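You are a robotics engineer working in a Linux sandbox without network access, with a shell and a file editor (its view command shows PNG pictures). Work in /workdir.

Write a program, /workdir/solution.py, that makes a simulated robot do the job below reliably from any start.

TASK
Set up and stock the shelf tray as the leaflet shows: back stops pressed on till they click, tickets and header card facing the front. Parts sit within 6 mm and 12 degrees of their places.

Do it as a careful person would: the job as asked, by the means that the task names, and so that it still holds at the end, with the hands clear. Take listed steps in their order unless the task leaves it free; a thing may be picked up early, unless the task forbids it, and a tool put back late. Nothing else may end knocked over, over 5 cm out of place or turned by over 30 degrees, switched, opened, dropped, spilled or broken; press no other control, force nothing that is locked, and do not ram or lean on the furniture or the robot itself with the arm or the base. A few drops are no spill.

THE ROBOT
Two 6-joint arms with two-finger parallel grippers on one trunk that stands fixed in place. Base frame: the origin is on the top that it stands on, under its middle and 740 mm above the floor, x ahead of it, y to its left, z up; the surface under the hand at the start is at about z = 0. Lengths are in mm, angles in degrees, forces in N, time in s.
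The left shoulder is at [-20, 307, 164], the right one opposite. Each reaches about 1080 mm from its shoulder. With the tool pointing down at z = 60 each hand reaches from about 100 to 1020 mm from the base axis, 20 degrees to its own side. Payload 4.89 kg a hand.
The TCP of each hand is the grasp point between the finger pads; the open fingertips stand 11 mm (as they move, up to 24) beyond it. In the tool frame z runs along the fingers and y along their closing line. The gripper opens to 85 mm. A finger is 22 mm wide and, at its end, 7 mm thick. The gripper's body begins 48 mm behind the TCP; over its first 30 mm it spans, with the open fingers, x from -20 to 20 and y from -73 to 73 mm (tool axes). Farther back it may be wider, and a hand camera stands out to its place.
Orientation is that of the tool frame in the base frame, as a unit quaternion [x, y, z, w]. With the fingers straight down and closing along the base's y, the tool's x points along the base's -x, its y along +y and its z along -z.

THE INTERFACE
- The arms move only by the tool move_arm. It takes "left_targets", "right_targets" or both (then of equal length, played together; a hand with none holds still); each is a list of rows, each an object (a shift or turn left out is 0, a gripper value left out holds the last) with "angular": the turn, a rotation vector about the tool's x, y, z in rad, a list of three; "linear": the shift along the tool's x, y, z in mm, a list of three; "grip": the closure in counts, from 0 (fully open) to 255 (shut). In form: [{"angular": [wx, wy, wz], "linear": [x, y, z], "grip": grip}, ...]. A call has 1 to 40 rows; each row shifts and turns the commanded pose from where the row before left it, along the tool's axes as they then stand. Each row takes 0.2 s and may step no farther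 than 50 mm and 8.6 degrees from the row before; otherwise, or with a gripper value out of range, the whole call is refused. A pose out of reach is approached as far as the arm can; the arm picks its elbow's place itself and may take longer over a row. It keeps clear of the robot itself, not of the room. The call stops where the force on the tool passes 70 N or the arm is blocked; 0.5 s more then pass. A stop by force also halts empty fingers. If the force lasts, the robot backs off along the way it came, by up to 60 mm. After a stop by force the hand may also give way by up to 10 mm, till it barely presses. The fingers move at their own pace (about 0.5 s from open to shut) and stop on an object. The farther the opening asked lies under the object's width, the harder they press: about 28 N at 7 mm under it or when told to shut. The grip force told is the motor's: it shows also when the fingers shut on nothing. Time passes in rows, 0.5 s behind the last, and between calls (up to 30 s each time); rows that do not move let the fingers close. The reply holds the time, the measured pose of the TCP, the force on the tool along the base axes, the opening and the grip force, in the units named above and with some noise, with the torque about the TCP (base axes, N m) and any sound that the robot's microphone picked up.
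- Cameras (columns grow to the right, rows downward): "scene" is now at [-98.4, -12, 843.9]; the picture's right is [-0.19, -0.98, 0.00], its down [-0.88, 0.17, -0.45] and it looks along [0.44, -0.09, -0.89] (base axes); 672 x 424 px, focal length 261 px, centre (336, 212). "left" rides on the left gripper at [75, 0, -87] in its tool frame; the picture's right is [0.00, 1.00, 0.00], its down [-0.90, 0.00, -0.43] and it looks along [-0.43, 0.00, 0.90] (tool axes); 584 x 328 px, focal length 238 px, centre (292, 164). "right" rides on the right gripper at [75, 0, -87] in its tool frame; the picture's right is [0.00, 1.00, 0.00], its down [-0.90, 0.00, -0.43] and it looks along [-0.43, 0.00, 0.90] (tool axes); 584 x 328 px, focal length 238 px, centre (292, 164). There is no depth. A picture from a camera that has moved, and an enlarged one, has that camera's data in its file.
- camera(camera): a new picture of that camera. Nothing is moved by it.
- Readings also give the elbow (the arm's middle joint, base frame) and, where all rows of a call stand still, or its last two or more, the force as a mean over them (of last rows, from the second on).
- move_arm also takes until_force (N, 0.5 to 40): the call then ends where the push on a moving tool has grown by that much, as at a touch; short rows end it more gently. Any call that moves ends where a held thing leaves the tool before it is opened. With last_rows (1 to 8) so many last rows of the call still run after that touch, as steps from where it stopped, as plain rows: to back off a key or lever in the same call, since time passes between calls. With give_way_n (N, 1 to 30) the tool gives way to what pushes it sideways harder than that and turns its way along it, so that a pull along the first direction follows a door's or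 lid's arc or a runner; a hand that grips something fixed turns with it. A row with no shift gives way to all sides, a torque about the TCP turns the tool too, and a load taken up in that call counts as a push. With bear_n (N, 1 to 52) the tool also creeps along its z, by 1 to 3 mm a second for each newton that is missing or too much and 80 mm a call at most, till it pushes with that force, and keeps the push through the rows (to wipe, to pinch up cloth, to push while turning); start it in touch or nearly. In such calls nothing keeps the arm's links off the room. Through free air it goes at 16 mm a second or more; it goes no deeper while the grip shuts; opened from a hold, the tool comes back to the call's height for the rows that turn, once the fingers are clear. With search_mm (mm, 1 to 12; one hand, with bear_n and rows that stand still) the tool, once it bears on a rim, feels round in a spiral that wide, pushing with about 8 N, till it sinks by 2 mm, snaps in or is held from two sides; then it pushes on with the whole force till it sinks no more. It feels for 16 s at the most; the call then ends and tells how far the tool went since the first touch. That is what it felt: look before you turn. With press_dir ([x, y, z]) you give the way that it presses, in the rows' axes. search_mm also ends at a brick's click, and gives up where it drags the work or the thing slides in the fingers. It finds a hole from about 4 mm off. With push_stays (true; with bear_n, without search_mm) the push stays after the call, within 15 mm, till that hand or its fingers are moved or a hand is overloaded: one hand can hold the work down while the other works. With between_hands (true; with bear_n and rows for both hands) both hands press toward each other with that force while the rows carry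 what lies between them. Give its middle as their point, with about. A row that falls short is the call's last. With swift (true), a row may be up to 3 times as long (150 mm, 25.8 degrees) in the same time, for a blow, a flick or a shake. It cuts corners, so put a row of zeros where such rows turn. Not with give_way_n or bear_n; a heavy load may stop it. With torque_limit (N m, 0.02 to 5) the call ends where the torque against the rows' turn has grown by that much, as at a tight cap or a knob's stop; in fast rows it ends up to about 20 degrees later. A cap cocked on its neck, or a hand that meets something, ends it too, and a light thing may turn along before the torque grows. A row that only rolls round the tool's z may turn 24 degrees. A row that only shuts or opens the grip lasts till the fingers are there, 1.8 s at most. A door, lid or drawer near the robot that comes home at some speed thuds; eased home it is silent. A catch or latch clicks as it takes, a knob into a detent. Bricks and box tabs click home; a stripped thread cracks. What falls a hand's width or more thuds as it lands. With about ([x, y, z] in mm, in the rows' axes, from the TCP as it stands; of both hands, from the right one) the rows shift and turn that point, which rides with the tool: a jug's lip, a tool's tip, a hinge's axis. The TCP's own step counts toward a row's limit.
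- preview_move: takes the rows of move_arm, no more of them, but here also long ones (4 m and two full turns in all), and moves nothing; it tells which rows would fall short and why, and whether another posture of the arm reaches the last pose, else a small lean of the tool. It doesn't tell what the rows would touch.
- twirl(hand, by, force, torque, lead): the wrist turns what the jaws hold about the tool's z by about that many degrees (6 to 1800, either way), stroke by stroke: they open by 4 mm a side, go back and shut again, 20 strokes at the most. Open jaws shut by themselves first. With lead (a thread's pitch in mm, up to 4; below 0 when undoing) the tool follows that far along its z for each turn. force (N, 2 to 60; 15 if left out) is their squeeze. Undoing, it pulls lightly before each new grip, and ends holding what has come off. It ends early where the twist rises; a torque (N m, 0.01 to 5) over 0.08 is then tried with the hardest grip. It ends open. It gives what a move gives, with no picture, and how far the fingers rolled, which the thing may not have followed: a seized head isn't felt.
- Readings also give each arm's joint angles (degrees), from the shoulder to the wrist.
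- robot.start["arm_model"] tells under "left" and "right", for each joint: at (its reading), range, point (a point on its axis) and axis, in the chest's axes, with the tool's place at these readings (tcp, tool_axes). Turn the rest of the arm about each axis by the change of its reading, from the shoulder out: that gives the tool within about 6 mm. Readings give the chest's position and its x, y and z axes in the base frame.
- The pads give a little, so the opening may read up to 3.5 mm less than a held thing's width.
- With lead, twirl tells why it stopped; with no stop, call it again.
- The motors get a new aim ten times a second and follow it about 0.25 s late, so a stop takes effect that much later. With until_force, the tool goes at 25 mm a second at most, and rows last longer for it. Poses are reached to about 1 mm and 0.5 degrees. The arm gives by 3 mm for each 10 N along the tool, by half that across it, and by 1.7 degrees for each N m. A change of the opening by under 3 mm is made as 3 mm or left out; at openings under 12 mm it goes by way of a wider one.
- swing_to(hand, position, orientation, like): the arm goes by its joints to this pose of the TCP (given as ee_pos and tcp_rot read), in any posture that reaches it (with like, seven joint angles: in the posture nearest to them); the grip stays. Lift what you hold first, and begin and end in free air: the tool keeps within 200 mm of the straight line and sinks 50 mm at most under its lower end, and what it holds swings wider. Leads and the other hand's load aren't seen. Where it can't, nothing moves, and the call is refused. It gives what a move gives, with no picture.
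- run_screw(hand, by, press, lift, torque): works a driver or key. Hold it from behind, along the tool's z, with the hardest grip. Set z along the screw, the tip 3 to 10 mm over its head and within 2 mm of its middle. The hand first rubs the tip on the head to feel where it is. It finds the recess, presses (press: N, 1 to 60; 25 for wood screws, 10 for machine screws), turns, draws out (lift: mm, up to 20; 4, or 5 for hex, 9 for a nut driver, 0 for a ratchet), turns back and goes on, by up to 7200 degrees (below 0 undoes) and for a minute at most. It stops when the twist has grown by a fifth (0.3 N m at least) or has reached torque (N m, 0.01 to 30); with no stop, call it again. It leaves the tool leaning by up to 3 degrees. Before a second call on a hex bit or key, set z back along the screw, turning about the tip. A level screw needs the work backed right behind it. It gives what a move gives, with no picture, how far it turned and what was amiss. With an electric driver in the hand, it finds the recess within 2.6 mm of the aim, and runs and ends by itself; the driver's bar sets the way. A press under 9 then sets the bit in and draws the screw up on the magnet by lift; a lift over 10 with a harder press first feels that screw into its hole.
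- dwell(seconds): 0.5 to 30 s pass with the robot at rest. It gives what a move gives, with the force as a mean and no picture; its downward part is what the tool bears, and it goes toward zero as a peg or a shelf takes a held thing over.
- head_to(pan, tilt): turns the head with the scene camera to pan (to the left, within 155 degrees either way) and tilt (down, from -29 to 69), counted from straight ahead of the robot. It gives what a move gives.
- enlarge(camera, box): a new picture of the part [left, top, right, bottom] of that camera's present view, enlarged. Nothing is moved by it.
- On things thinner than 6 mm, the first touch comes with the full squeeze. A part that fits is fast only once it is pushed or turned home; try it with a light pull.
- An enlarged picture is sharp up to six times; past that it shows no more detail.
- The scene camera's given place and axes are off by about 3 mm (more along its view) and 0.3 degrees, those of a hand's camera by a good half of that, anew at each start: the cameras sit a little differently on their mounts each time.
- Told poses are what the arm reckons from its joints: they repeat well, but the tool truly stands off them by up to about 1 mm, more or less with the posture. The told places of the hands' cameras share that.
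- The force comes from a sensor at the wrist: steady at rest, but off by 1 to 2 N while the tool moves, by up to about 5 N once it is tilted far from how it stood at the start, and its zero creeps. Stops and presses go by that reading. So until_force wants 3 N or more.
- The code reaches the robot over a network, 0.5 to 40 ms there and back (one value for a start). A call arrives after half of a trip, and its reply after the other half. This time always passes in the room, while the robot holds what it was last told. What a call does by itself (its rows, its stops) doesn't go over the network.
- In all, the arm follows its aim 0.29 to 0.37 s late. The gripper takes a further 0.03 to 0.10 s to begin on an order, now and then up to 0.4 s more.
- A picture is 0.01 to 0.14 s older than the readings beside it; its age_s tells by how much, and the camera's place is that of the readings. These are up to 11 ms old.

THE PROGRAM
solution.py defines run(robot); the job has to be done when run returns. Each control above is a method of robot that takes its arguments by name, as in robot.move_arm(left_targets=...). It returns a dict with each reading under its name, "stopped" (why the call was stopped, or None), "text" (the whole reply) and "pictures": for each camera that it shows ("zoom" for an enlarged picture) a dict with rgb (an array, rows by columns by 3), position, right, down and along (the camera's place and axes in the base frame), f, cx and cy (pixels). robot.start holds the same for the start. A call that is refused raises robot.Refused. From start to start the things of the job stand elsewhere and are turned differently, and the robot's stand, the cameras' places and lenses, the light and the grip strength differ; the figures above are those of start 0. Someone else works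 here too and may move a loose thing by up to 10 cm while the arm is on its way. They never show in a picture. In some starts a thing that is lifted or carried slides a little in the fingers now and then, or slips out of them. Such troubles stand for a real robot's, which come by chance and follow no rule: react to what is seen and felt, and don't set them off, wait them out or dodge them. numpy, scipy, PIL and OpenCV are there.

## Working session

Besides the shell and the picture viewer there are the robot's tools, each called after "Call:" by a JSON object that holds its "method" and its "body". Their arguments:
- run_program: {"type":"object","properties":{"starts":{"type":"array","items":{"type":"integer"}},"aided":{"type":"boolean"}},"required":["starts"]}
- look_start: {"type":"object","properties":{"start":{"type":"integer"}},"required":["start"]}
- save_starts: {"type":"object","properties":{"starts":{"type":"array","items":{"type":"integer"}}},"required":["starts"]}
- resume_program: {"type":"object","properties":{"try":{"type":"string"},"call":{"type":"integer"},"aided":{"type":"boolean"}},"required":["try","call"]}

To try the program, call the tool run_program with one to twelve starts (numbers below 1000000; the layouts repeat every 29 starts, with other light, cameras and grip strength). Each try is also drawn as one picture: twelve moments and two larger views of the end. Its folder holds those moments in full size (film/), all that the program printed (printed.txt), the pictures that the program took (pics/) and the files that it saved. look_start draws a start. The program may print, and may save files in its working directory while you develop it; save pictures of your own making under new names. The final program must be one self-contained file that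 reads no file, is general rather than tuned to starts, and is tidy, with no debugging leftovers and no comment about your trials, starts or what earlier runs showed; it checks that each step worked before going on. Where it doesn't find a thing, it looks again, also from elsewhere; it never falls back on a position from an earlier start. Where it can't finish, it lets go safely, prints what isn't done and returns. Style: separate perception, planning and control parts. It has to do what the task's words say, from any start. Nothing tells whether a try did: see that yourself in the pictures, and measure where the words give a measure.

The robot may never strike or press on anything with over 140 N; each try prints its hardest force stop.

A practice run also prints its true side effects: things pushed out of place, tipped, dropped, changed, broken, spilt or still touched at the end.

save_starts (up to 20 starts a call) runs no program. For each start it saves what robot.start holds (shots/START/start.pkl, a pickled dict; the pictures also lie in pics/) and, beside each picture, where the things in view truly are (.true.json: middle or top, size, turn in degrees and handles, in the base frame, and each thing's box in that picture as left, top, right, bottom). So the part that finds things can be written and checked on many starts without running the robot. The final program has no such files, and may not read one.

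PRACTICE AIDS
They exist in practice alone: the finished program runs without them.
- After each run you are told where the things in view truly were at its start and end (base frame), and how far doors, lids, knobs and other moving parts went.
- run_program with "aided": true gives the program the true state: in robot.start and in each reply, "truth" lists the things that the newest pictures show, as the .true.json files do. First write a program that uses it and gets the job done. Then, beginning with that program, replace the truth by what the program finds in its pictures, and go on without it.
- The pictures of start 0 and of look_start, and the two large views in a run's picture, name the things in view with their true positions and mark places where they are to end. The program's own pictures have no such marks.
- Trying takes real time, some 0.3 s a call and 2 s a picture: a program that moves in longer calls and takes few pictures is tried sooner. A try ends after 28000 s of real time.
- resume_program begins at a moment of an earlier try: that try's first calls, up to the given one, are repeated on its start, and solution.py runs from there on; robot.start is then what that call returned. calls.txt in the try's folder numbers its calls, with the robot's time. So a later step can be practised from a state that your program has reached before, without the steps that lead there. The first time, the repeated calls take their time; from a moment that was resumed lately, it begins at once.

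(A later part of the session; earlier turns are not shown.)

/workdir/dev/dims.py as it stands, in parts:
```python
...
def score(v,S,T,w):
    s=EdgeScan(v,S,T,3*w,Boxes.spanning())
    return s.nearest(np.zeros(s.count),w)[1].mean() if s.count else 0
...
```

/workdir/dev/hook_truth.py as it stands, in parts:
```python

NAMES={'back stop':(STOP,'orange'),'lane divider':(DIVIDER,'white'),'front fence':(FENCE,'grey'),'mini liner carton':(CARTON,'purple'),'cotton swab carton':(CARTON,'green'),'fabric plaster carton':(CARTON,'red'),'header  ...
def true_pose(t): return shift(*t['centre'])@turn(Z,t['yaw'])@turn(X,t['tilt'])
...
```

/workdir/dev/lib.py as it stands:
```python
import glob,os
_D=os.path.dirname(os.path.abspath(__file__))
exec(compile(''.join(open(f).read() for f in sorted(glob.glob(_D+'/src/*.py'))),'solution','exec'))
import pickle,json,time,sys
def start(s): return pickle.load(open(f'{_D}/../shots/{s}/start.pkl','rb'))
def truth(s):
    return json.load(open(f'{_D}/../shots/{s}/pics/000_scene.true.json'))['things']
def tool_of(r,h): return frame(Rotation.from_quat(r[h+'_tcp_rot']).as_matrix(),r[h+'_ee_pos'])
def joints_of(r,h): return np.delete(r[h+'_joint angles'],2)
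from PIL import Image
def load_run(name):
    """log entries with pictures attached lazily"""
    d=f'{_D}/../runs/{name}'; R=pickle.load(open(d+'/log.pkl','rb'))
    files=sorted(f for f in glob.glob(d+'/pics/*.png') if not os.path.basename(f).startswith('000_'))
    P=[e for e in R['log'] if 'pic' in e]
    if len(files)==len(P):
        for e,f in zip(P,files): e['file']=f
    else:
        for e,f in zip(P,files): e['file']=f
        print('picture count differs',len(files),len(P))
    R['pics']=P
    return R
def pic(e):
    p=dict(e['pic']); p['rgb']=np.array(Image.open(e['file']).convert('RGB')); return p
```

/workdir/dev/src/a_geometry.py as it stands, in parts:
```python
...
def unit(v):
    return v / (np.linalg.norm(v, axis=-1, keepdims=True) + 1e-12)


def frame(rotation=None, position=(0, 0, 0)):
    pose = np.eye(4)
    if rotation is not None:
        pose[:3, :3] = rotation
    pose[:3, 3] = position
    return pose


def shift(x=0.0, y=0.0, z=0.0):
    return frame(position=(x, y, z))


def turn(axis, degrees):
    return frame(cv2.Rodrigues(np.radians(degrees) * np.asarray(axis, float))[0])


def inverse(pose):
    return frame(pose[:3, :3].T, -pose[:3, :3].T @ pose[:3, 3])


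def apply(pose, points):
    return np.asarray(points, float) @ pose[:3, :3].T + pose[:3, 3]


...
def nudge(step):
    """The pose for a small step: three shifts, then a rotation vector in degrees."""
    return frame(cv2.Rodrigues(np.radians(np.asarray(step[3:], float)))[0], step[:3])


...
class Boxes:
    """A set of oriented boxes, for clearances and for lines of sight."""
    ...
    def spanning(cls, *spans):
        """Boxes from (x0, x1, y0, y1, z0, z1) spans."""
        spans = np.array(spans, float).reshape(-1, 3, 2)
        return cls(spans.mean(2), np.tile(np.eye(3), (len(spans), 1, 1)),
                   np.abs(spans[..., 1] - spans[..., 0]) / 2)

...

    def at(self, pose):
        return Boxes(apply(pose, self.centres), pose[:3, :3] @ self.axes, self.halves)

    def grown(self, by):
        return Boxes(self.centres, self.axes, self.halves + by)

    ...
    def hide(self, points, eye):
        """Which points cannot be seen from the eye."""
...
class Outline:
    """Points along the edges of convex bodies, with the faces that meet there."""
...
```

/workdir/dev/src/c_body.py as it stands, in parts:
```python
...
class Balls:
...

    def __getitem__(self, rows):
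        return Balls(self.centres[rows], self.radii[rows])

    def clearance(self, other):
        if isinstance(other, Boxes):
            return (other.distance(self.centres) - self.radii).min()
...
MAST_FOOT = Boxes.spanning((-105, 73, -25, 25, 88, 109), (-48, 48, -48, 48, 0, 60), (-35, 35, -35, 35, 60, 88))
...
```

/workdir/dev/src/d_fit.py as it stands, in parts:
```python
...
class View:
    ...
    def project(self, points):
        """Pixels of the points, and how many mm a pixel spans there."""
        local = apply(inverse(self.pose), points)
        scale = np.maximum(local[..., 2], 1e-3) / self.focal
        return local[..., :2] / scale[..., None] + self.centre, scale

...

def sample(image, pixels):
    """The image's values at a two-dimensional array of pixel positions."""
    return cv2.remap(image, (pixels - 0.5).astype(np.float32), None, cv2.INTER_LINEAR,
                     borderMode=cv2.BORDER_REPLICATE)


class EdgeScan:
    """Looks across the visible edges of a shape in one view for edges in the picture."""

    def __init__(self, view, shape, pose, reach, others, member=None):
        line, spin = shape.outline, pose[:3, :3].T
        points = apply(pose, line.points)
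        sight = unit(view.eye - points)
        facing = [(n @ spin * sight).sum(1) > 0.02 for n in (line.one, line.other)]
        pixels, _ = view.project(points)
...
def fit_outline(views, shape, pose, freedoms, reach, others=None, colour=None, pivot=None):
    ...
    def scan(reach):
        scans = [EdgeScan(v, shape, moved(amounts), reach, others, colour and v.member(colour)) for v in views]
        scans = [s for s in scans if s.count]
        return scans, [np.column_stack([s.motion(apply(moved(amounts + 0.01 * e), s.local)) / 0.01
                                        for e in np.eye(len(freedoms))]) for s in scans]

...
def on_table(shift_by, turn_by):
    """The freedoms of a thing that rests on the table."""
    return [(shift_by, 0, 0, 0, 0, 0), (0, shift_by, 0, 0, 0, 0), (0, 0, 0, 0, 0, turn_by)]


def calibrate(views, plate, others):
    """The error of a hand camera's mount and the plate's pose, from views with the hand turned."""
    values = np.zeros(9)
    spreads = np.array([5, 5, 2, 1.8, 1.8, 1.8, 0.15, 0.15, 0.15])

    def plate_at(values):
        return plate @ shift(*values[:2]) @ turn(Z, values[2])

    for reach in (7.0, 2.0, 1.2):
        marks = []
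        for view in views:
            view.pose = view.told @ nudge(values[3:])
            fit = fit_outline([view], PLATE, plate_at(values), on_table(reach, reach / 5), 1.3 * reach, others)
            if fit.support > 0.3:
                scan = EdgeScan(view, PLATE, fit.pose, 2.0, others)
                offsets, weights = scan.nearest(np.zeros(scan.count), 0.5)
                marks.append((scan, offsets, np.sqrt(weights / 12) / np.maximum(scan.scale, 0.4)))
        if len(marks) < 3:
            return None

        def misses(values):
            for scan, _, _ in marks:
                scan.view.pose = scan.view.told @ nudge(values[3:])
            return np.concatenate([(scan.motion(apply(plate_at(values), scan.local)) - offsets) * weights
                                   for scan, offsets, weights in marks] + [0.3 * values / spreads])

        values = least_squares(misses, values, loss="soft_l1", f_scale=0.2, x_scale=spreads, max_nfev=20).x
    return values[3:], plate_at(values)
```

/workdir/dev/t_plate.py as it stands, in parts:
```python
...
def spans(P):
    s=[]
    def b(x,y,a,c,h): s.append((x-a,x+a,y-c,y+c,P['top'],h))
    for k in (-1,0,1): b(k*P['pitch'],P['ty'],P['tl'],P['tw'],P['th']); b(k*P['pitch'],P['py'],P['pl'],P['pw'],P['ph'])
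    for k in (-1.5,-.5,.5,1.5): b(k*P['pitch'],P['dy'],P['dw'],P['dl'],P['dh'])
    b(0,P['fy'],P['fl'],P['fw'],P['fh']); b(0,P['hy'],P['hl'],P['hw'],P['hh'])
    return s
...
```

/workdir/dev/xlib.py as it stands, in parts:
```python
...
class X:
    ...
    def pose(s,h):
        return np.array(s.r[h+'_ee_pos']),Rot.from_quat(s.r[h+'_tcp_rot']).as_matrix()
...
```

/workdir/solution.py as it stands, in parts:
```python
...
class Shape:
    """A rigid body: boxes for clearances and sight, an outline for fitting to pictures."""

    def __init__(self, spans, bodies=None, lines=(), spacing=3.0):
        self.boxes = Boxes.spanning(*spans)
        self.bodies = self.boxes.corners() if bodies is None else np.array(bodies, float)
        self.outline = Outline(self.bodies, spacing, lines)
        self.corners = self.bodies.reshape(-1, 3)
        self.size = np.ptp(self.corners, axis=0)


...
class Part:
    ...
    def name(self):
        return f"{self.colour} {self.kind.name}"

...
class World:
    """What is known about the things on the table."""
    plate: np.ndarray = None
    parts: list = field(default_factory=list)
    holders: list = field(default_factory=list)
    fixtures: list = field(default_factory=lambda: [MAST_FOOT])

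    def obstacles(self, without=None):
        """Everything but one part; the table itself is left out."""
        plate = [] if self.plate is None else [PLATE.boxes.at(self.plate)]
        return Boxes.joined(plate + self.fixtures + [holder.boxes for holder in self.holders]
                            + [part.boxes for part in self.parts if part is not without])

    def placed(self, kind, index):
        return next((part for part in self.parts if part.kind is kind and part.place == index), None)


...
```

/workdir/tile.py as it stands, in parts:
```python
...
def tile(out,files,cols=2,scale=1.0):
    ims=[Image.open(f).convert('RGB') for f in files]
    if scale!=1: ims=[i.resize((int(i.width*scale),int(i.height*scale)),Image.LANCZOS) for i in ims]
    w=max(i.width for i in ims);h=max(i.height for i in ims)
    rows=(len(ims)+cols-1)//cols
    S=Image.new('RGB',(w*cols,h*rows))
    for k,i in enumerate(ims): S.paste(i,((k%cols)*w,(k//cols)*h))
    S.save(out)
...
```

View /tmp/s.png

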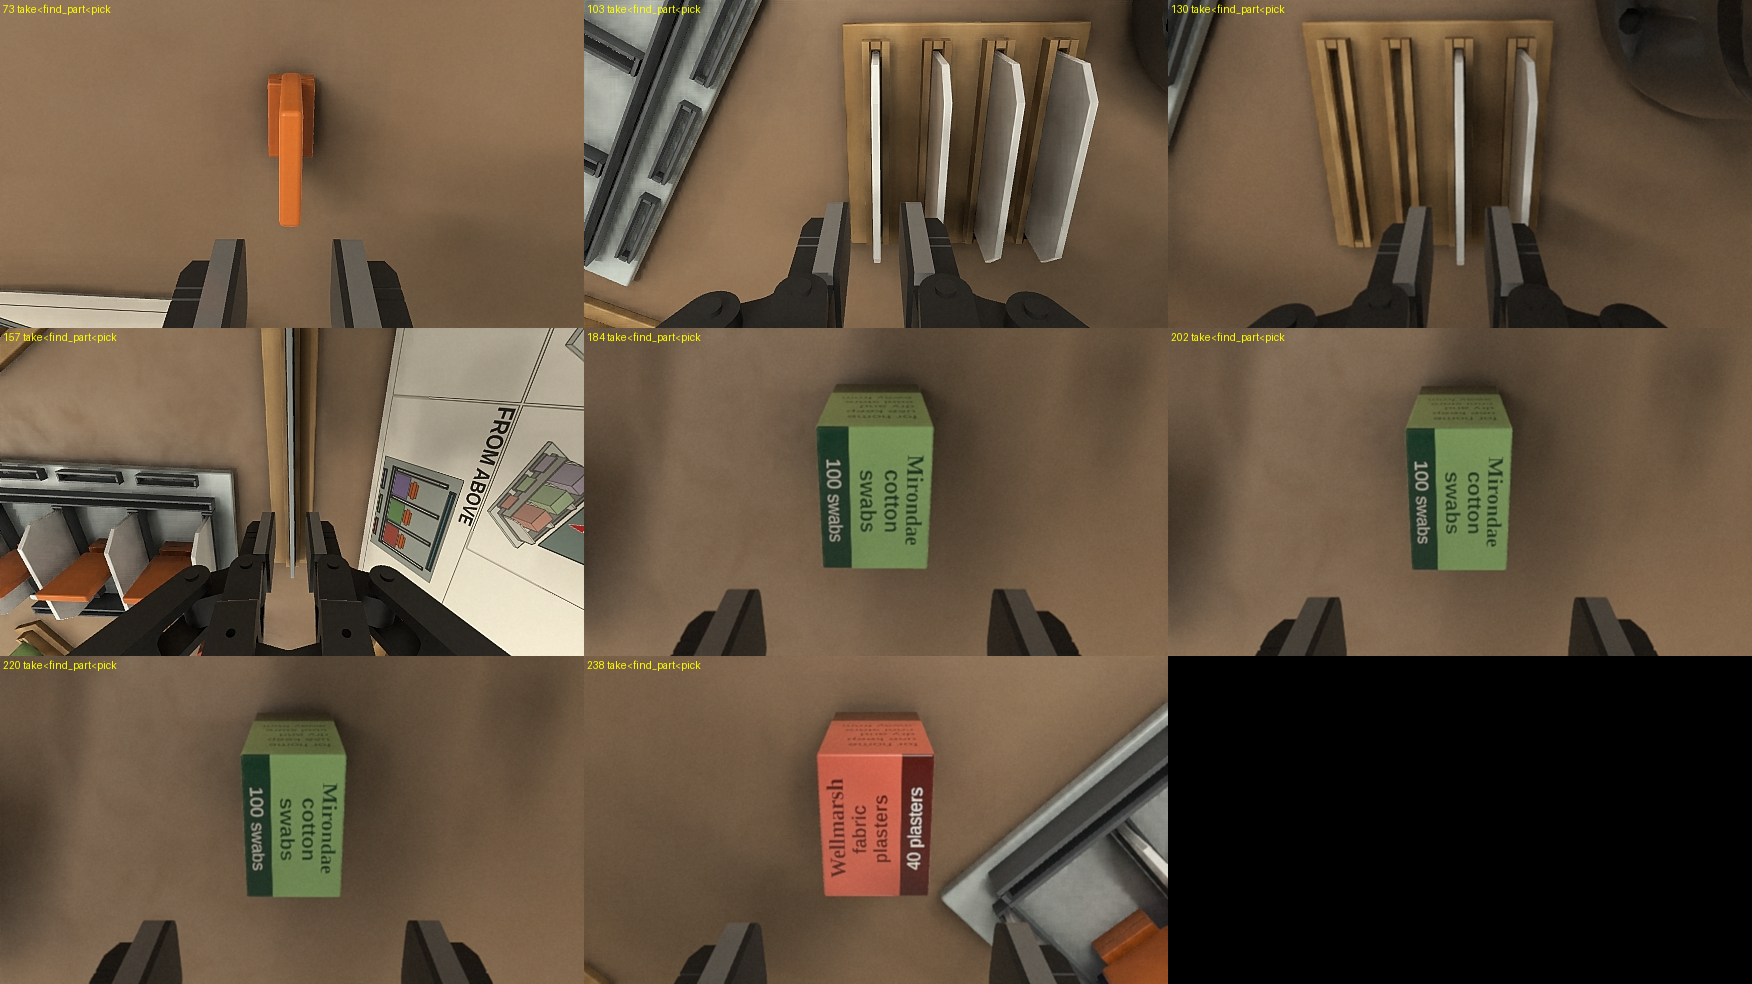

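```bash
cd /workdir/dev && mkdir -p old && cp -r src old/src_014 && cp hook_truth.py feas.py c1.py old/ && cat > src/b_kit.py <<'EOF'


# =====================================================================================
# THE KIT, as the leaflet draws it. A part's frame lies in its middle, with x along its
# length and z up; its front looks along -y. Other things have theirs on the underside.
# =====================================================================================

COLOURS = ("purple", "green", "red")        # of the lanes, left to right, seen from the front
LANE = 74.1                                 # from one lane to the next
PLATE_TOP, HOLDER_TOP = 12.0, 8.0


class Shape:
    """A rigid body: boxes for clearances and sight, an outline for fitting to pictures."""

    def __init__(self, spans, bodies=None, lines=(), spacing=3.0):
        self.boxes = spans if isinstance(spans, Boxes) else Boxes.spanning(*spans)
        self.bodies = self.boxes.corners() if bodies is None else np.array(bodies, float)
        self.outline = Outline(self.bodies, spacing, lines)
        self.corners = self.bodies.reshape(-1, 3)
        self.size = np.ptp(self.corners, axis=0)


@dataclass(eq=False)
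class Kind:
    name: str
    shape: Shape
    colours: tuple                          # that it comes in
    rests: tuple = (frame(),)               # ways to stay on the bare table
    has_front: bool = False
    slots: tuple = ()

    @property
    def height(self):
        return self.shape.size[2]


@dataclass(eq=False)
class Slot:
    """A place for a part on the plate or in a holder."""
    kind: Kind
    floor: np.ndarray
    rim: float                              # how far what takes the part stands above the floor
    colour: str = None

    def seat(self, kind):
        return self.floor @ shift(z=kind.height / 2)


def centred(length, depth, height):
    return (-length / 2, length / 2, -depth / 2, depth / 2, -height / 2, height / 2)


def footed(length, depth, height):
    return (-length / 2, length / 2, -depth / 2, depth / 2, 0, height)


FLAT = (shift(z=2) @ turn(X, 90),)
STOP = Kind("back stop", Shape([(-17, 17, -10, 10, -36, -20.2), (-21.8, 21.8, -3.8, 3.8, -20, 35.8)], spacing=2),
            ("orange",), (shift(z=36), shift(z=7.8) @ turn(X, 96)))
DIVIDER = Kind("divider", Shape(
    [(-60, 60, -2, 2, -27.5, 12.5), (-52, 52, -2, 2, 12, 20), (-45, 45, -2, 2, 12, 27.5)],
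    [[(s * x, y, z) for s in (-1, 1) for y in (-2, 2) for x, z in ((60, -27.5), (60, 12.5), (45, 27.5))]]),
    ("grey",), FLAT)
FENCE = Kind("fence", Shape([centred(226, 4, 36)]), ("grey",), FLAT)
CARTON = Kind("carton", Shape([centred(58, 42, 88)]), COLOURS,
              (shift(z=44), shift(z=21) @ turn(X, 90), shift(z=29) @ turn(Y, 90)))
TICKET = Kind("ticket", Shape([centred(50, 4, 32)], spacing=2), COLOURS, FLAT, True)
HEADER = Kind("header card", Shape([centred(200, 4, 130)]), ("teal",), FLAT + (shift(z=2) @ turn(X, -90),), True)


def slot_walls(slot, play, wall):
    """The block round a slot."""
    length, depth = slot.kind.shape.size[:2] + 2 * (np.array(play) + wall)
    return Boxes.spanning(footed(length, depth, slot.rim)).at(slot.floor)


def plate_kind():
    """The plate. Its slots are in the order of the leaflet's steps."""
    def row(kind, y, rim, lanes=(0,), degrees=0):
        return [Slot(kind, shift(k * LANE, y, PLATE_TOP) @ turn(Z, degrees), rim, colour)
                for k, colour in zip(lanes, itertools.cycle(kind.colours))]

    slots = (row(STOP, 0.6, 8, (-1, 0, 1)) + row(DIVIDER, 8.5, 12, (-1.5, -0.5, 0.5, 1.5), 90) + row(FENCE, -62, 12)
             + row(CARTON, -33, 0, (-1, 0, 1)) + row(TICKET, -85.6, 8, (-1, 0, 1)) + row(HEADER, 84, 24))
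    boxes, lines = [Boxes.spanning(footed(270, 190, PLATE_TOP))], []
    for slot in slots:
        if slot.kind is STOP:
            boxes.append(Boxes.spanning(footed(23.8, 9.8, 7.5)).at(slot.floor))
        elif slot.kind is not CARTON:
            wall, mouth = (4, 4.1) if slot.kind is HEADER else (3, 3.7)
            boxes.append(slot_walls(slot, (0.5, 0.5), wall))
            half = slot.kind.shape.size[0] / 2 + 0.5
            lines += [(*apply(slot.floor, [(-half, y, slot.rim), (half, y, slot.rim)]), Z, Z) for y in (-mouth, mouth)]
    return Kind("plate", Shape(Boxes.joined(boxes), lines=lines, spacing=4.0), ("grey",), slots=slots)


def holder_kind(kind, length, depth, rim, places):
    slots = [Slot(kind, shift(x, y, HOLDER_TOP), rim) for x, y in places]
    boxes = [Boxes.spanning(footed(length, depth, HOLDER_TOP))] + [slot_walls(slot, (3, 1.2), 4.2) for slot in slots]
    return Kind(f"{kind.name} holder", Shape(Boxes.joined(boxes), spacing=4.0), ("wood",), slots=slots)


PLATE = plate_kind()
HOLDERS = (holder_kind(HEADER, 225, 60, 32, [(0, 0)]),
           holder_kind(DIVIDER, 150, 140, 12, [(0, y) for y in (-51, -17, 17, 51)]),
           holder_kind(FENCE, 250, 45, 12, [(0, 0)]),
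           holder_kind(TICKET, 230, 40, 12, [(x, 0) for x in (-75, 0, 75)]))
LEAFLET = Kind("leaflet", Shape(Boxes.spanning(centred(420, 5, 326)).at(shift(z=133) @ turn(X, -36))), ("grey",))
STOCK_BOX = Kind("stock box", Shape([footed(110, 65, 75)]), ("yellow",))
EOF
cat > src/b_world.py <<'EOF'


@dataclass(eq=False)
class Thing:
    kind: Kind
    colour: str
    pose: np.ndarray
    carrier: "Thing" = None                 # the plate or holder that it sits in
    slot: Slot = None

    @property
    def name(self):
        return f"{self.colour} {self.kind.name}" if len(self.kind.colours) > 1 else self.kind.name

    @property
    def boxes(self):
        return self.kind.shape.boxes.at(self.pose)

    @property
    def upright(self):
        return self.pose[2, 2] > 0.9


class World:
    """What is known about the things on the table."""

    def __init__(self):
        self.things = []
        self.table = np.array([(-50.0, 400.0), (-400.0, 400.0)])       # its spans in x and y, as far as seen

    def all_of(self, *kinds):
        return [thing for thing in self.things if thing.kind in kinds]

    @property
    def plate(self):
        return next(iter(self.all_of(PLATE)), None)

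    def riders(self, carrier):
        return [thing for thing in self.things if thing.carrier is carrier]

    def sitting_in(self, slot, carrier):
        return next((thing for thing in self.riders(carrier) if thing.slot is slot), None)

    def move(self, thing, pose):
        for rider in self.riders(thing):
            rider.pose = pose @ inverse(thing.pose) @ rider.pose
        thing.pose = pose

    def obstacles(self, *without):
        return Boxes.joined([MAST_FOOT] + [thing.boxes for thing in self.things if thing not in without])

    def room(self):
        """The table's top, and the walls that may stand behind it and to its left."""
        (_, far), (_, left) = self.table
        return Boxes.spanning((-2000, 2000, -2000, 2000, -100, 0), (-2000, 2000, left + 40, 2000, 0, 2000),
                              (max(far, 820) + 40, 2000, -2000, 2000, 0, 2000))
EOF
python3 - <<'EOF'
import re
p='/workdir/dev/src/d_fit.py'
s=open(p).read()
i=s.index('def sample(image, pixels):')
rest=s[i:]
j=rest.index('class EdgeScan:')
open('/workdir/dev/src/e_fit.py','w').write('\n\n'+rest[j:].replace('PLATE, plate_at','PLATE.shape, plate_at').replace('view, PLATE, fit','view, PLATE.shape, fit').replace('v.member(colour)','v.member(colour)'))
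EOF
rm src/d_fit.py
cat > src/d_look.py <<'EOF'


# =====================================================================================
# PERCEPTION. Things are found by the colours on their faces, then measured by their edges.
# =====================================================================================

TABLE_RGB = np.array([140.0, 110.0, 87.0])      # pictures are balanced so that the table shows like this
FAR = 5000.0

# Each paint is a stretch in the plane of log(red / green) and log(blue / green), and its width.
PAINTS = {
    "table": ((0.19, -0.17), (0.245, -0.245), 0.022),
    "wood": ((0.26, -0.33), (0.38, -0.58), 0.035),
    "grey": ((-0.02, 0.02), (0.11, -0.09), 0.03),
    "orange": ((0.55, -0.47), (0.72, -0.95), 0.06),
    "red": ((0.40, -0.11), (0.90, -0.27), 0.06),
    "purple": ((0.12, 0.16), (0.28, 0.55), 0.06),
    "green": ((-0.09, -0.42), (-0.40, -0.25), 0.065),
    "teal": ((-0.22, 0.0), (-0.70, 0.06), 0.05),
    "yellow": ((0.06, -0.36), (0.14, -0.65), 0.035),
}
CHROMA_STEP, CHROMA_CELLS = 0.01, 256


def paint_chances():
    """For each paint, how likely it is at each cell of the colour plane."""
    steps = (np.arange(CHROMA_CELLS) - CHROMA_CELLS / 2) * CHROMA_STEP
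    cells = np.stack(np.meshgrid(steps, steps, indexing="ij"), -1).reshape(-1, 2)
    odds = {}
    for name, (start, end, width) in PAINTS.items():
        stretch = np.subtract(end, start)
        nearest = start + np.clip((cells - start) @ stretch / (stretch @ stretch), 0, 1)[:, None] * stretch
        odds[name] = (1 + ((cells - nearest) ** 2).sum(1) / (8 * width ** 2)) ** -5
    return {name: (value / (sum(odds.values()) + 1e-3)).astype(np.float32) for name, value in odds.items()}


PAINT_CHANCES = paint_chances()


def camera_pose(picture):
    return frame(np.column_stack([picture[k] for k in ("right", "down", "along")]), picture["position"])


def sample(image, pixels, outside=None):
    """The image's values at a two-dimensional array of pixel positions."""
    border = {"borderMode": cv2.BORDER_REPLICATE} if outside is None else {"borderValue": outside}
    return cv2.remap(image, (pixels - 0.5).astype(np.float32), None, cv2.INTER_LINEAR, **border)


def table_grid(spans, pitch, height=0.0):
    xs, ys = np.meshgrid(*(np.arange(low, high, pitch) for low, high in spans), indexing="ij")
    return np.stack([xs, ys, np.full(xs.shape, height)], -1)


@dataclass
class Lens:
    """What has been learnt about one camera."""
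    error: np.ndarray = field(default_factory=lambda: np.zeros(6))      # of its mount, as a nudge
    gains: np.ndarray = field(default_factory=lambda: np.ones(3))
    table_seen: int = 0


class View:
    """One picture, with what the robot itself hides in it."""

    def __init__(self, picture, lens, blockers, arms):
        self.lens, self.blockers, self.arms = lens, blockers, arms
        self.told, self.rgb = camera_pose(picture), np.asarray(picture["rgb"])
        self.pose = self.told @ nudge(lens.error)
        self.focal, self.centre = picture["f"], np.array([picture["cx"], picture["cy"]])
        self.size = np.array(self.rgb.shape[1::-1])

    @property
    def eye(self):
        return self.pose[:3, 3]

    def project(self, points):
        """Pixels of the points, and how many mm a pixel spans there."""
        local = apply(inverse(self.pose), points)
        scale = np.maximum(local[..., 2], 1e-3) / self.focal
        return local[..., :2] / scale[..., None] + self.centre, scale

    def covers(self, pixels, margin=2):
        return ((pixels > margin) & (pixels < self.size - margin)).all(-1)

    def shows(self, points):
        """Which points lie in the picture and not behind the robot."""
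        hidden = self.blockers.hide(points, self.eye) | self.arms.hide(points, self.eye, 10)
        return self.covers(self.project(points)[0]) & ~hidden

    def balance(self):
        """Sets the camera's gains by the table's colour, if this picture shows more of it than any before."""
        points = table_grid(((0, 600), (-480, 480)), 20).reshape(-1, 3)
        columns, rows = self.project(points[self.shows(points)])[0].astype(int).T
        rgb = cv2.blur(self.rgb, (3, 3))[rows, columns].astype(float)
        brown = rgb[(rgb[:, 0] > 1.1 * rgb[:, 1]) & (rgb[:, 1] > 1.1 * rgb[:, 2]) & (rgb[:, 2] > 25)]
        if len(brown) > max(self.lens.table_seen, 40):
            ratios = np.median(brown / brown[:, 1:2], 0)
            self.lens.gains, self.lens.table_seen = TABLE_RGB / (ratios * np.median(brown[:, 1])), len(brown)

    @functools.cached_property
    def tones(self):
        return cv2.GaussianBlur(np.log(self.rgb * self.lens.gains.astype(np.float32) + 25), (0, 0), 0.8)

    @functools.cached_property
    def chroma(self):
        """Each pixel's cell in the colour plane."""
        tones = np.log(cv2.GaussianBlur(self.rgb * self.lens.gains.astype(np.float32), (0, 0), 0.7) + 10)
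        cells = np.rint((tones[..., ::2] - tones[..., 1:2]) / CHROMA_STEP) + CHROMA_CELLS // 2
        cells[self.rgb.min(2) > 244] = CHROMA_CELLS // 2
        return (np.clip(cells, 0, CHROMA_CELLS - 1) @ (CHROMA_CELLS, 1)).astype(np.uint16)

    def member(self, colours):
        """How likely each pixel is to show one of these paints."""
        return sum(PAINT_CHANCES[colour] for colour in colours)[self.chroma]

    @functools.cached_property
    def rays(self):
        """Directions through every other pixel, in the camera's axes."""
        pixels = np.stack(np.meshgrid(*(np.arange(1, size, 2) for size in self.size)), -1)
        return unit(np.dstack([(pixels - self.centre) / self.focal, np.ones(pixels.shape[:2])])).astype(np.float32)

    def depth_of(self, boxes):
        """How far each ray goes till it meets one of the boxes."""
        depth = np.full(self.rays.shape[:2], FAR, np.float32)
        boxes = boxes.at(inverse(self.pose))
        for corners, centre, axes, half in zip(boxes.corners(), boxes.centres, boxes.axes, boxes.halves):
            if corners[:, 2].max() < 5:
                continue
            pixels = (corners[:, :2] / np.maximum(corners[:, 2:], 1) * self.focal + self.centre) / 2
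            (left, top), (right, bottom) = np.clip([pixels.min(0), pixels.max(0) + 1], 0, self.size).astype(int)
            rays = (self.rays[top:bottom, left:right] @ axes.astype(np.float32) + 1e-9).transpose(2, 0, 1)
            a, b = ((centre @ axes + sign * half).astype(np.float32)[:, None, None] / rays for sign in (-1, 1))
            enter, leave = np.minimum(a, b).max(0), np.maximum(a, b).min(0)
            window = depth[top:bottom, left:right]
            np.copyto(window, enter, where=(enter < leave) & (enter > 0) & (enter < window))
        return depth

    @functools.cached_property
    def robot_depth(self):
        depth = self.depth_of(self.blockers.grown(2.5))
        for centre, radius in zip(apply(inverse(self.pose), self.arms.centres), self.arms.radii + 12):
            distance = np.linalg.norm(centre)
            if distance > radius and centre[2] > -radius:
                behind = self.rays @ (centre / distance).astype(np.float32) > np.sqrt(1 - (radius / distance) ** 2)
                depth[behind] = np.minimum(depth[behind], distance - radius)
        return depth


def table_spans(views):
    """How far the table reaches in x and y, by the largest stretch of its colour."""
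    points = table_grid(((-300, 1100), (-1100, 1100)), 5)
    votes = np.zeros(points.shape[:2])
    for view in views:
        pixels, scale = view.project(points)
        clear = sample(view.robot_depth, pixels / 2, 0) > scale * view.focal
        votes = np.maximum(votes, sample(view.member(["table"]), pixels, 0) * clear)
    patches, count = ndimage.label(ndimage.binary_opening(votes > 0.6, iterations=3))
    large = np.nonzero(np.bincount(patches.ravel())[1:] > 600)[0] + 1
    found = points[np.isin(patches, large)][:, :2]
    return np.percentile(found, (0.1, 99.9), axis=0).T + (-5, 5) if len(found) else None


class Skin:
    """Patches of a thing's faces, as (colours, points, outward normals as long as the patches' areas)."""

    def __init__(self, groups):
        self.groups = groups
        self.area = sum(np.linalg.norm(normals, axis=1).sum() for _, _, normals in groups)

    @classmethod
    def joined(cls, skins):
        groups = [group for skin in skins for group in skin.groups]
        return cls([(colours, *(np.concatenate([g[k] for g in groups if g[0] == colours]) for k in (1, 2)))
                    for colours in dict.fromkeys(group[0] for group in groups)])

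    @classmethod
    def on(cls, boxes, colours, pitch):
        points, normals = [], []
        for centre, axes, half in zip(boxes.centres, boxes.axes, boxes.halves):
            for axis, sign in itertools.product(range(3), (-1, 1)):
                counts = np.where(np.arange(3) == axis, 1, np.maximum(np.rint(2 * half / pitch), 1))
                spots = np.array(list(itertools.product(*((np.arange(n) + 0.5) / n * 2 - 1 for n in counts))))
                spots[:, axis] = sign
                points.append(centre + (spots * half) @ axes.T)
                normals.append(np.tile(sign * axes[:, axis] * 4 * half.prod() / half[axis] / len(spots), (len(spots), 1)))
        points, normals = np.concatenate(points), np.concatenate(normals)
        outside = boxes.distance(points + 0.5 * unit(normals)) > 0.1
        return cls([(colours, points[outside], normals[outside])])

    def at(self, pose):
        return Skin([(colours, apply(pose, points), normals @ pose[:3, :3].T) for colours, points, normals in self.groups])


@functools.lru_cache(maxsize=None)
def skin_of(kind, colours):
    boxes = kind.shape.boxes
    pitch = np.sqrt(np.prod(np.sort(kind.shape.size)[1:]) / 45)
    if kind is HEADER:
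        return Skin.joined([Skin.on(Boxes.spanning((-100, 100, -2, 2, 20, 65)), colours, 15),
                            Skin.on(Boxes.spanning((-100, 100, -2, 2, -35, 20)), colours + ("grey",), pitch)])
    if kind is PLATE:
        return Skin.on(boxes[:1], colours, pitch)
    if kind in HOLDERS:
        return Skin.on(boxes[:1], colours + kind.slots[0].kind.colours, 0.6 * pitch)
    return Skin.on(boxes, colours, pitch)


class Sight:
    """What one view tells about things that are not yet accounted for."""

    def __init__(self, view, world, without=()):
        self.view, self.depth, self.images = view, view.robot_depth.copy(), {}
        (near, far), (right, left) = world.table
        off_table = view.depth_of(Boxes.spanning((near + 10, far - 10, right + 10, left - 10, -1, 0))) == FAR
        self.known = dict.fromkeys(PAINTS, off_table | (self.depth < FAR))
        for thing in world.things:
            if thing not in without:
                self.account_for(thing)

    def account_for(self, thing):
        depth = self.view.depth_of(thing.boxes)
        self.depth, self.images = np.minimum(self.depth, depth + 8), {}
        scale = self.view.project(thing.pose[:3, 3])[1]
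        width = 2 * int(np.clip((8 if thing.kind is LEAFLET else 2) / scale, 1, 10)) + 1
        covered = cv2.dilate((depth < FAR).astype(np.uint8), np.ones((width, width), np.uint8)) > 0
        for colour in PAINTS if thing.kind is LEAFLET else (thing.colour, "grey"):
            self.known[colour] = self.known[colour] | covered

    def evidence(self, colours):
        """Two layers: how each pixel speaks for or against a new thing of these colours, and how far it sees."""
        if colours not in self.images:
            def whole(image):
                return cv2.resize(image.astype(np.float32), tuple(self.view.size), interpolation=cv2.INTER_NEAREST)

            fresh = sum(self.view.member([colour]) * whole(~self.known[colour]) for colour in colours)
            against = 0.4 * (1 - self.view.member(colours)) + 0.6 * self.view.member(["table"])
            self.images[colours] = np.dstack([fresh - against, whole(self.depth)])
        return self.images[colours]


def weigh(sights, skin, poses):
    """For each pose, the area that speaks for it less that against it, and the area seen."""
    total, seen = np.zeros((2, len(poses)))
    for sight in sights:
        view = sight.view
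        local = (inverse(view.pose) @ poses).astype(np.float32)
        rows = np.nonzero(view.covers(view.project(poses[:, :3, 3])[0], -0.6 * view.size[1]))[0]
        for colours, points, normals in skin.groups if len(rows) else ():
            spots = local[rows, :3, :3] @ points.T.astype(np.float32) + local[rows, :3, 3:]
            distances = np.linalg.norm(spots, axis=1)
            areas = np.maximum(-(local[rows, :3, :3] @ normals.T.astype(np.float32) * spots).sum(1) / distances, 0)
            scales = np.maximum(spots[:, 2:], 1) / view.focal
            layers = sample(sight.evidence(colours), (spots[:, :2] / scales).transpose(0, 2, 1) + view.centre, 0)
            areas *= (distances < layers[..., 1]) * np.minimum(1, 1.5 / scales[:, 0])
            total[rows] += (areas * layers[..., 0]).sum(1)
            seen[rows] += areas.sum(1)
    return total, seen


def climb(score, poses, freedoms, rounds=14, tries=14, keep=3):
    """Improves each pose by ever smaller random steps, dropping the worst on the way; the best come first."""
    random, best = np.random.default_rng(0), score(poses)
    for scale in np.geomspace(1, 0.07, rounds):
        steps = scale * random.normal(size=(len(poses) * tries, len(freedoms))) @ np.array(freedoms, float)
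        trials = np.repeat(poses, tries, 0)
        trials[:, :3, :3] = Rotation.from_rotvec(np.radians(steps[:, 3:])).as_matrix() @ trials[:, :3, :3]
        trials[:, :3, 3] += steps[:, :3]
        scores = score(trials).reshape(-1, tries)
        better = scores.max(1) > best
        poses = np.where(better[:, None, None], trials[np.arange(len(poses)) * tries + scores.argmax(1)], poses)
        best = np.maximum(best, scores.max(1))
        order = np.argsort(-best)[:max(keep, int(0.8 * len(poses)))]
        poses, best = poses[order], best[order]
    return poses


def hot_spots(sights, colours, spans, height, size, count=5):
    """Where the most unexplained colour gathers at this height."""
    points = table_grid(spans, 8, height)
    heat = np.zeros(points.shape[:2], np.float32)
    for sight in sights:
        layers = sample(sight.evidence(colours), sight.view.project(points)[0], 0)
        heat += np.maximum(layers[..., 0], -0.1) * (np.linalg.norm(points - sight.view.eye, axis=2) < layers[..., 1])
    heat = ndimage.gaussian_filter(heat, size / 32)
    peaks = heat == ndimage.maximum_filter(heat, int(size / 12) + 3)
    return points[peaks][np.argsort(-heat[peaks])[:count]] * (1, 1, 0)


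@dataclass
class Find:
    pose: np.ndarray
    share: float            # how well the colours agree, from -1 to 1
    looks: float            # about how many clear views show it

    @classmethod
    def at(cls, sights, skin, pose):
        (total,), (seen,) = weigh(sights, skin, pose[None])
        return cls(pose, total / (seen + 1e-6), 4 * seen / skin.area)

    @property
    def sure(self):
        return self.share > 0.35 and self.looks > 0.5


def search(sights, skin, kind, spans, rests=None):
    """The likeliest pose of a thing that rests on the table within these spans."""
    size = kind.shape.size.max()
    starts = []
    for rest in rests or kind.rests:
        colours, points, _ = skin.groups[0]
        for spot in hot_spots(sights, colours, spans, apply(rest, points)[:, 2].mean(), size):
            poses = np.array([shift(*(spot + (x, y, 0))) @ turn(Z, degrees) @ rest for degrees in range(0, 360, 15)
                              for x, y in size / 8 * np.array([(0, 0), (1, 0), (-1, 0), (0, 1), (0, -1)])])
            starts += list(poses[np.argsort(-weigh(sights, skin, poses)[0])[:4]])
    best = climb(lambda poses: weigh(sights, skin, poses)[0], np.array(starts), on_table(max(10, size / 12), 12))
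    return Find.at(sights, skin, best[0])
EOF
python3 - <<'EOF'
p='/workdir/dev/src/a_geometry.py'
s=open(p).read()
s=s.replace('''    def at(self, pose):
        return Boxes(apply''','''    def __getitem__(self, rows):
        return Boxes(self.centres[rows], self.axes[rows], self.halves[rows])

    def at(self, pose):
        return Boxes(apply''')
open(p,'w').write(s)
EOF
mv src/f_plan.py src/g_control.py src/h_job.py old/; python3 -c "
from lib import *
print(len(PLATE.shape.outline.points), [ (k.name,[len(g[1]) for g in skin_of(k,k.colours).groups]) for k in (STOP,DIVIDER,FENCE,CARTON,TICKET,HEADER,PLATE,LEAFLET,STOCK_BOX)+HOLDERS])"
```

```text
2148 [('back stop', [131]), ('divider', [121]), ('fence', [142]), ('carton', [184]), ('ticket', [106]), ('header card', [110, 52]), ('plate', [124]), ('leaflet', [142]), ('stock box', [236]), ('header card holder', [320]), ('divider holder', [310]), ('fence holder', [322]), ('ticket holder', [334])]
```

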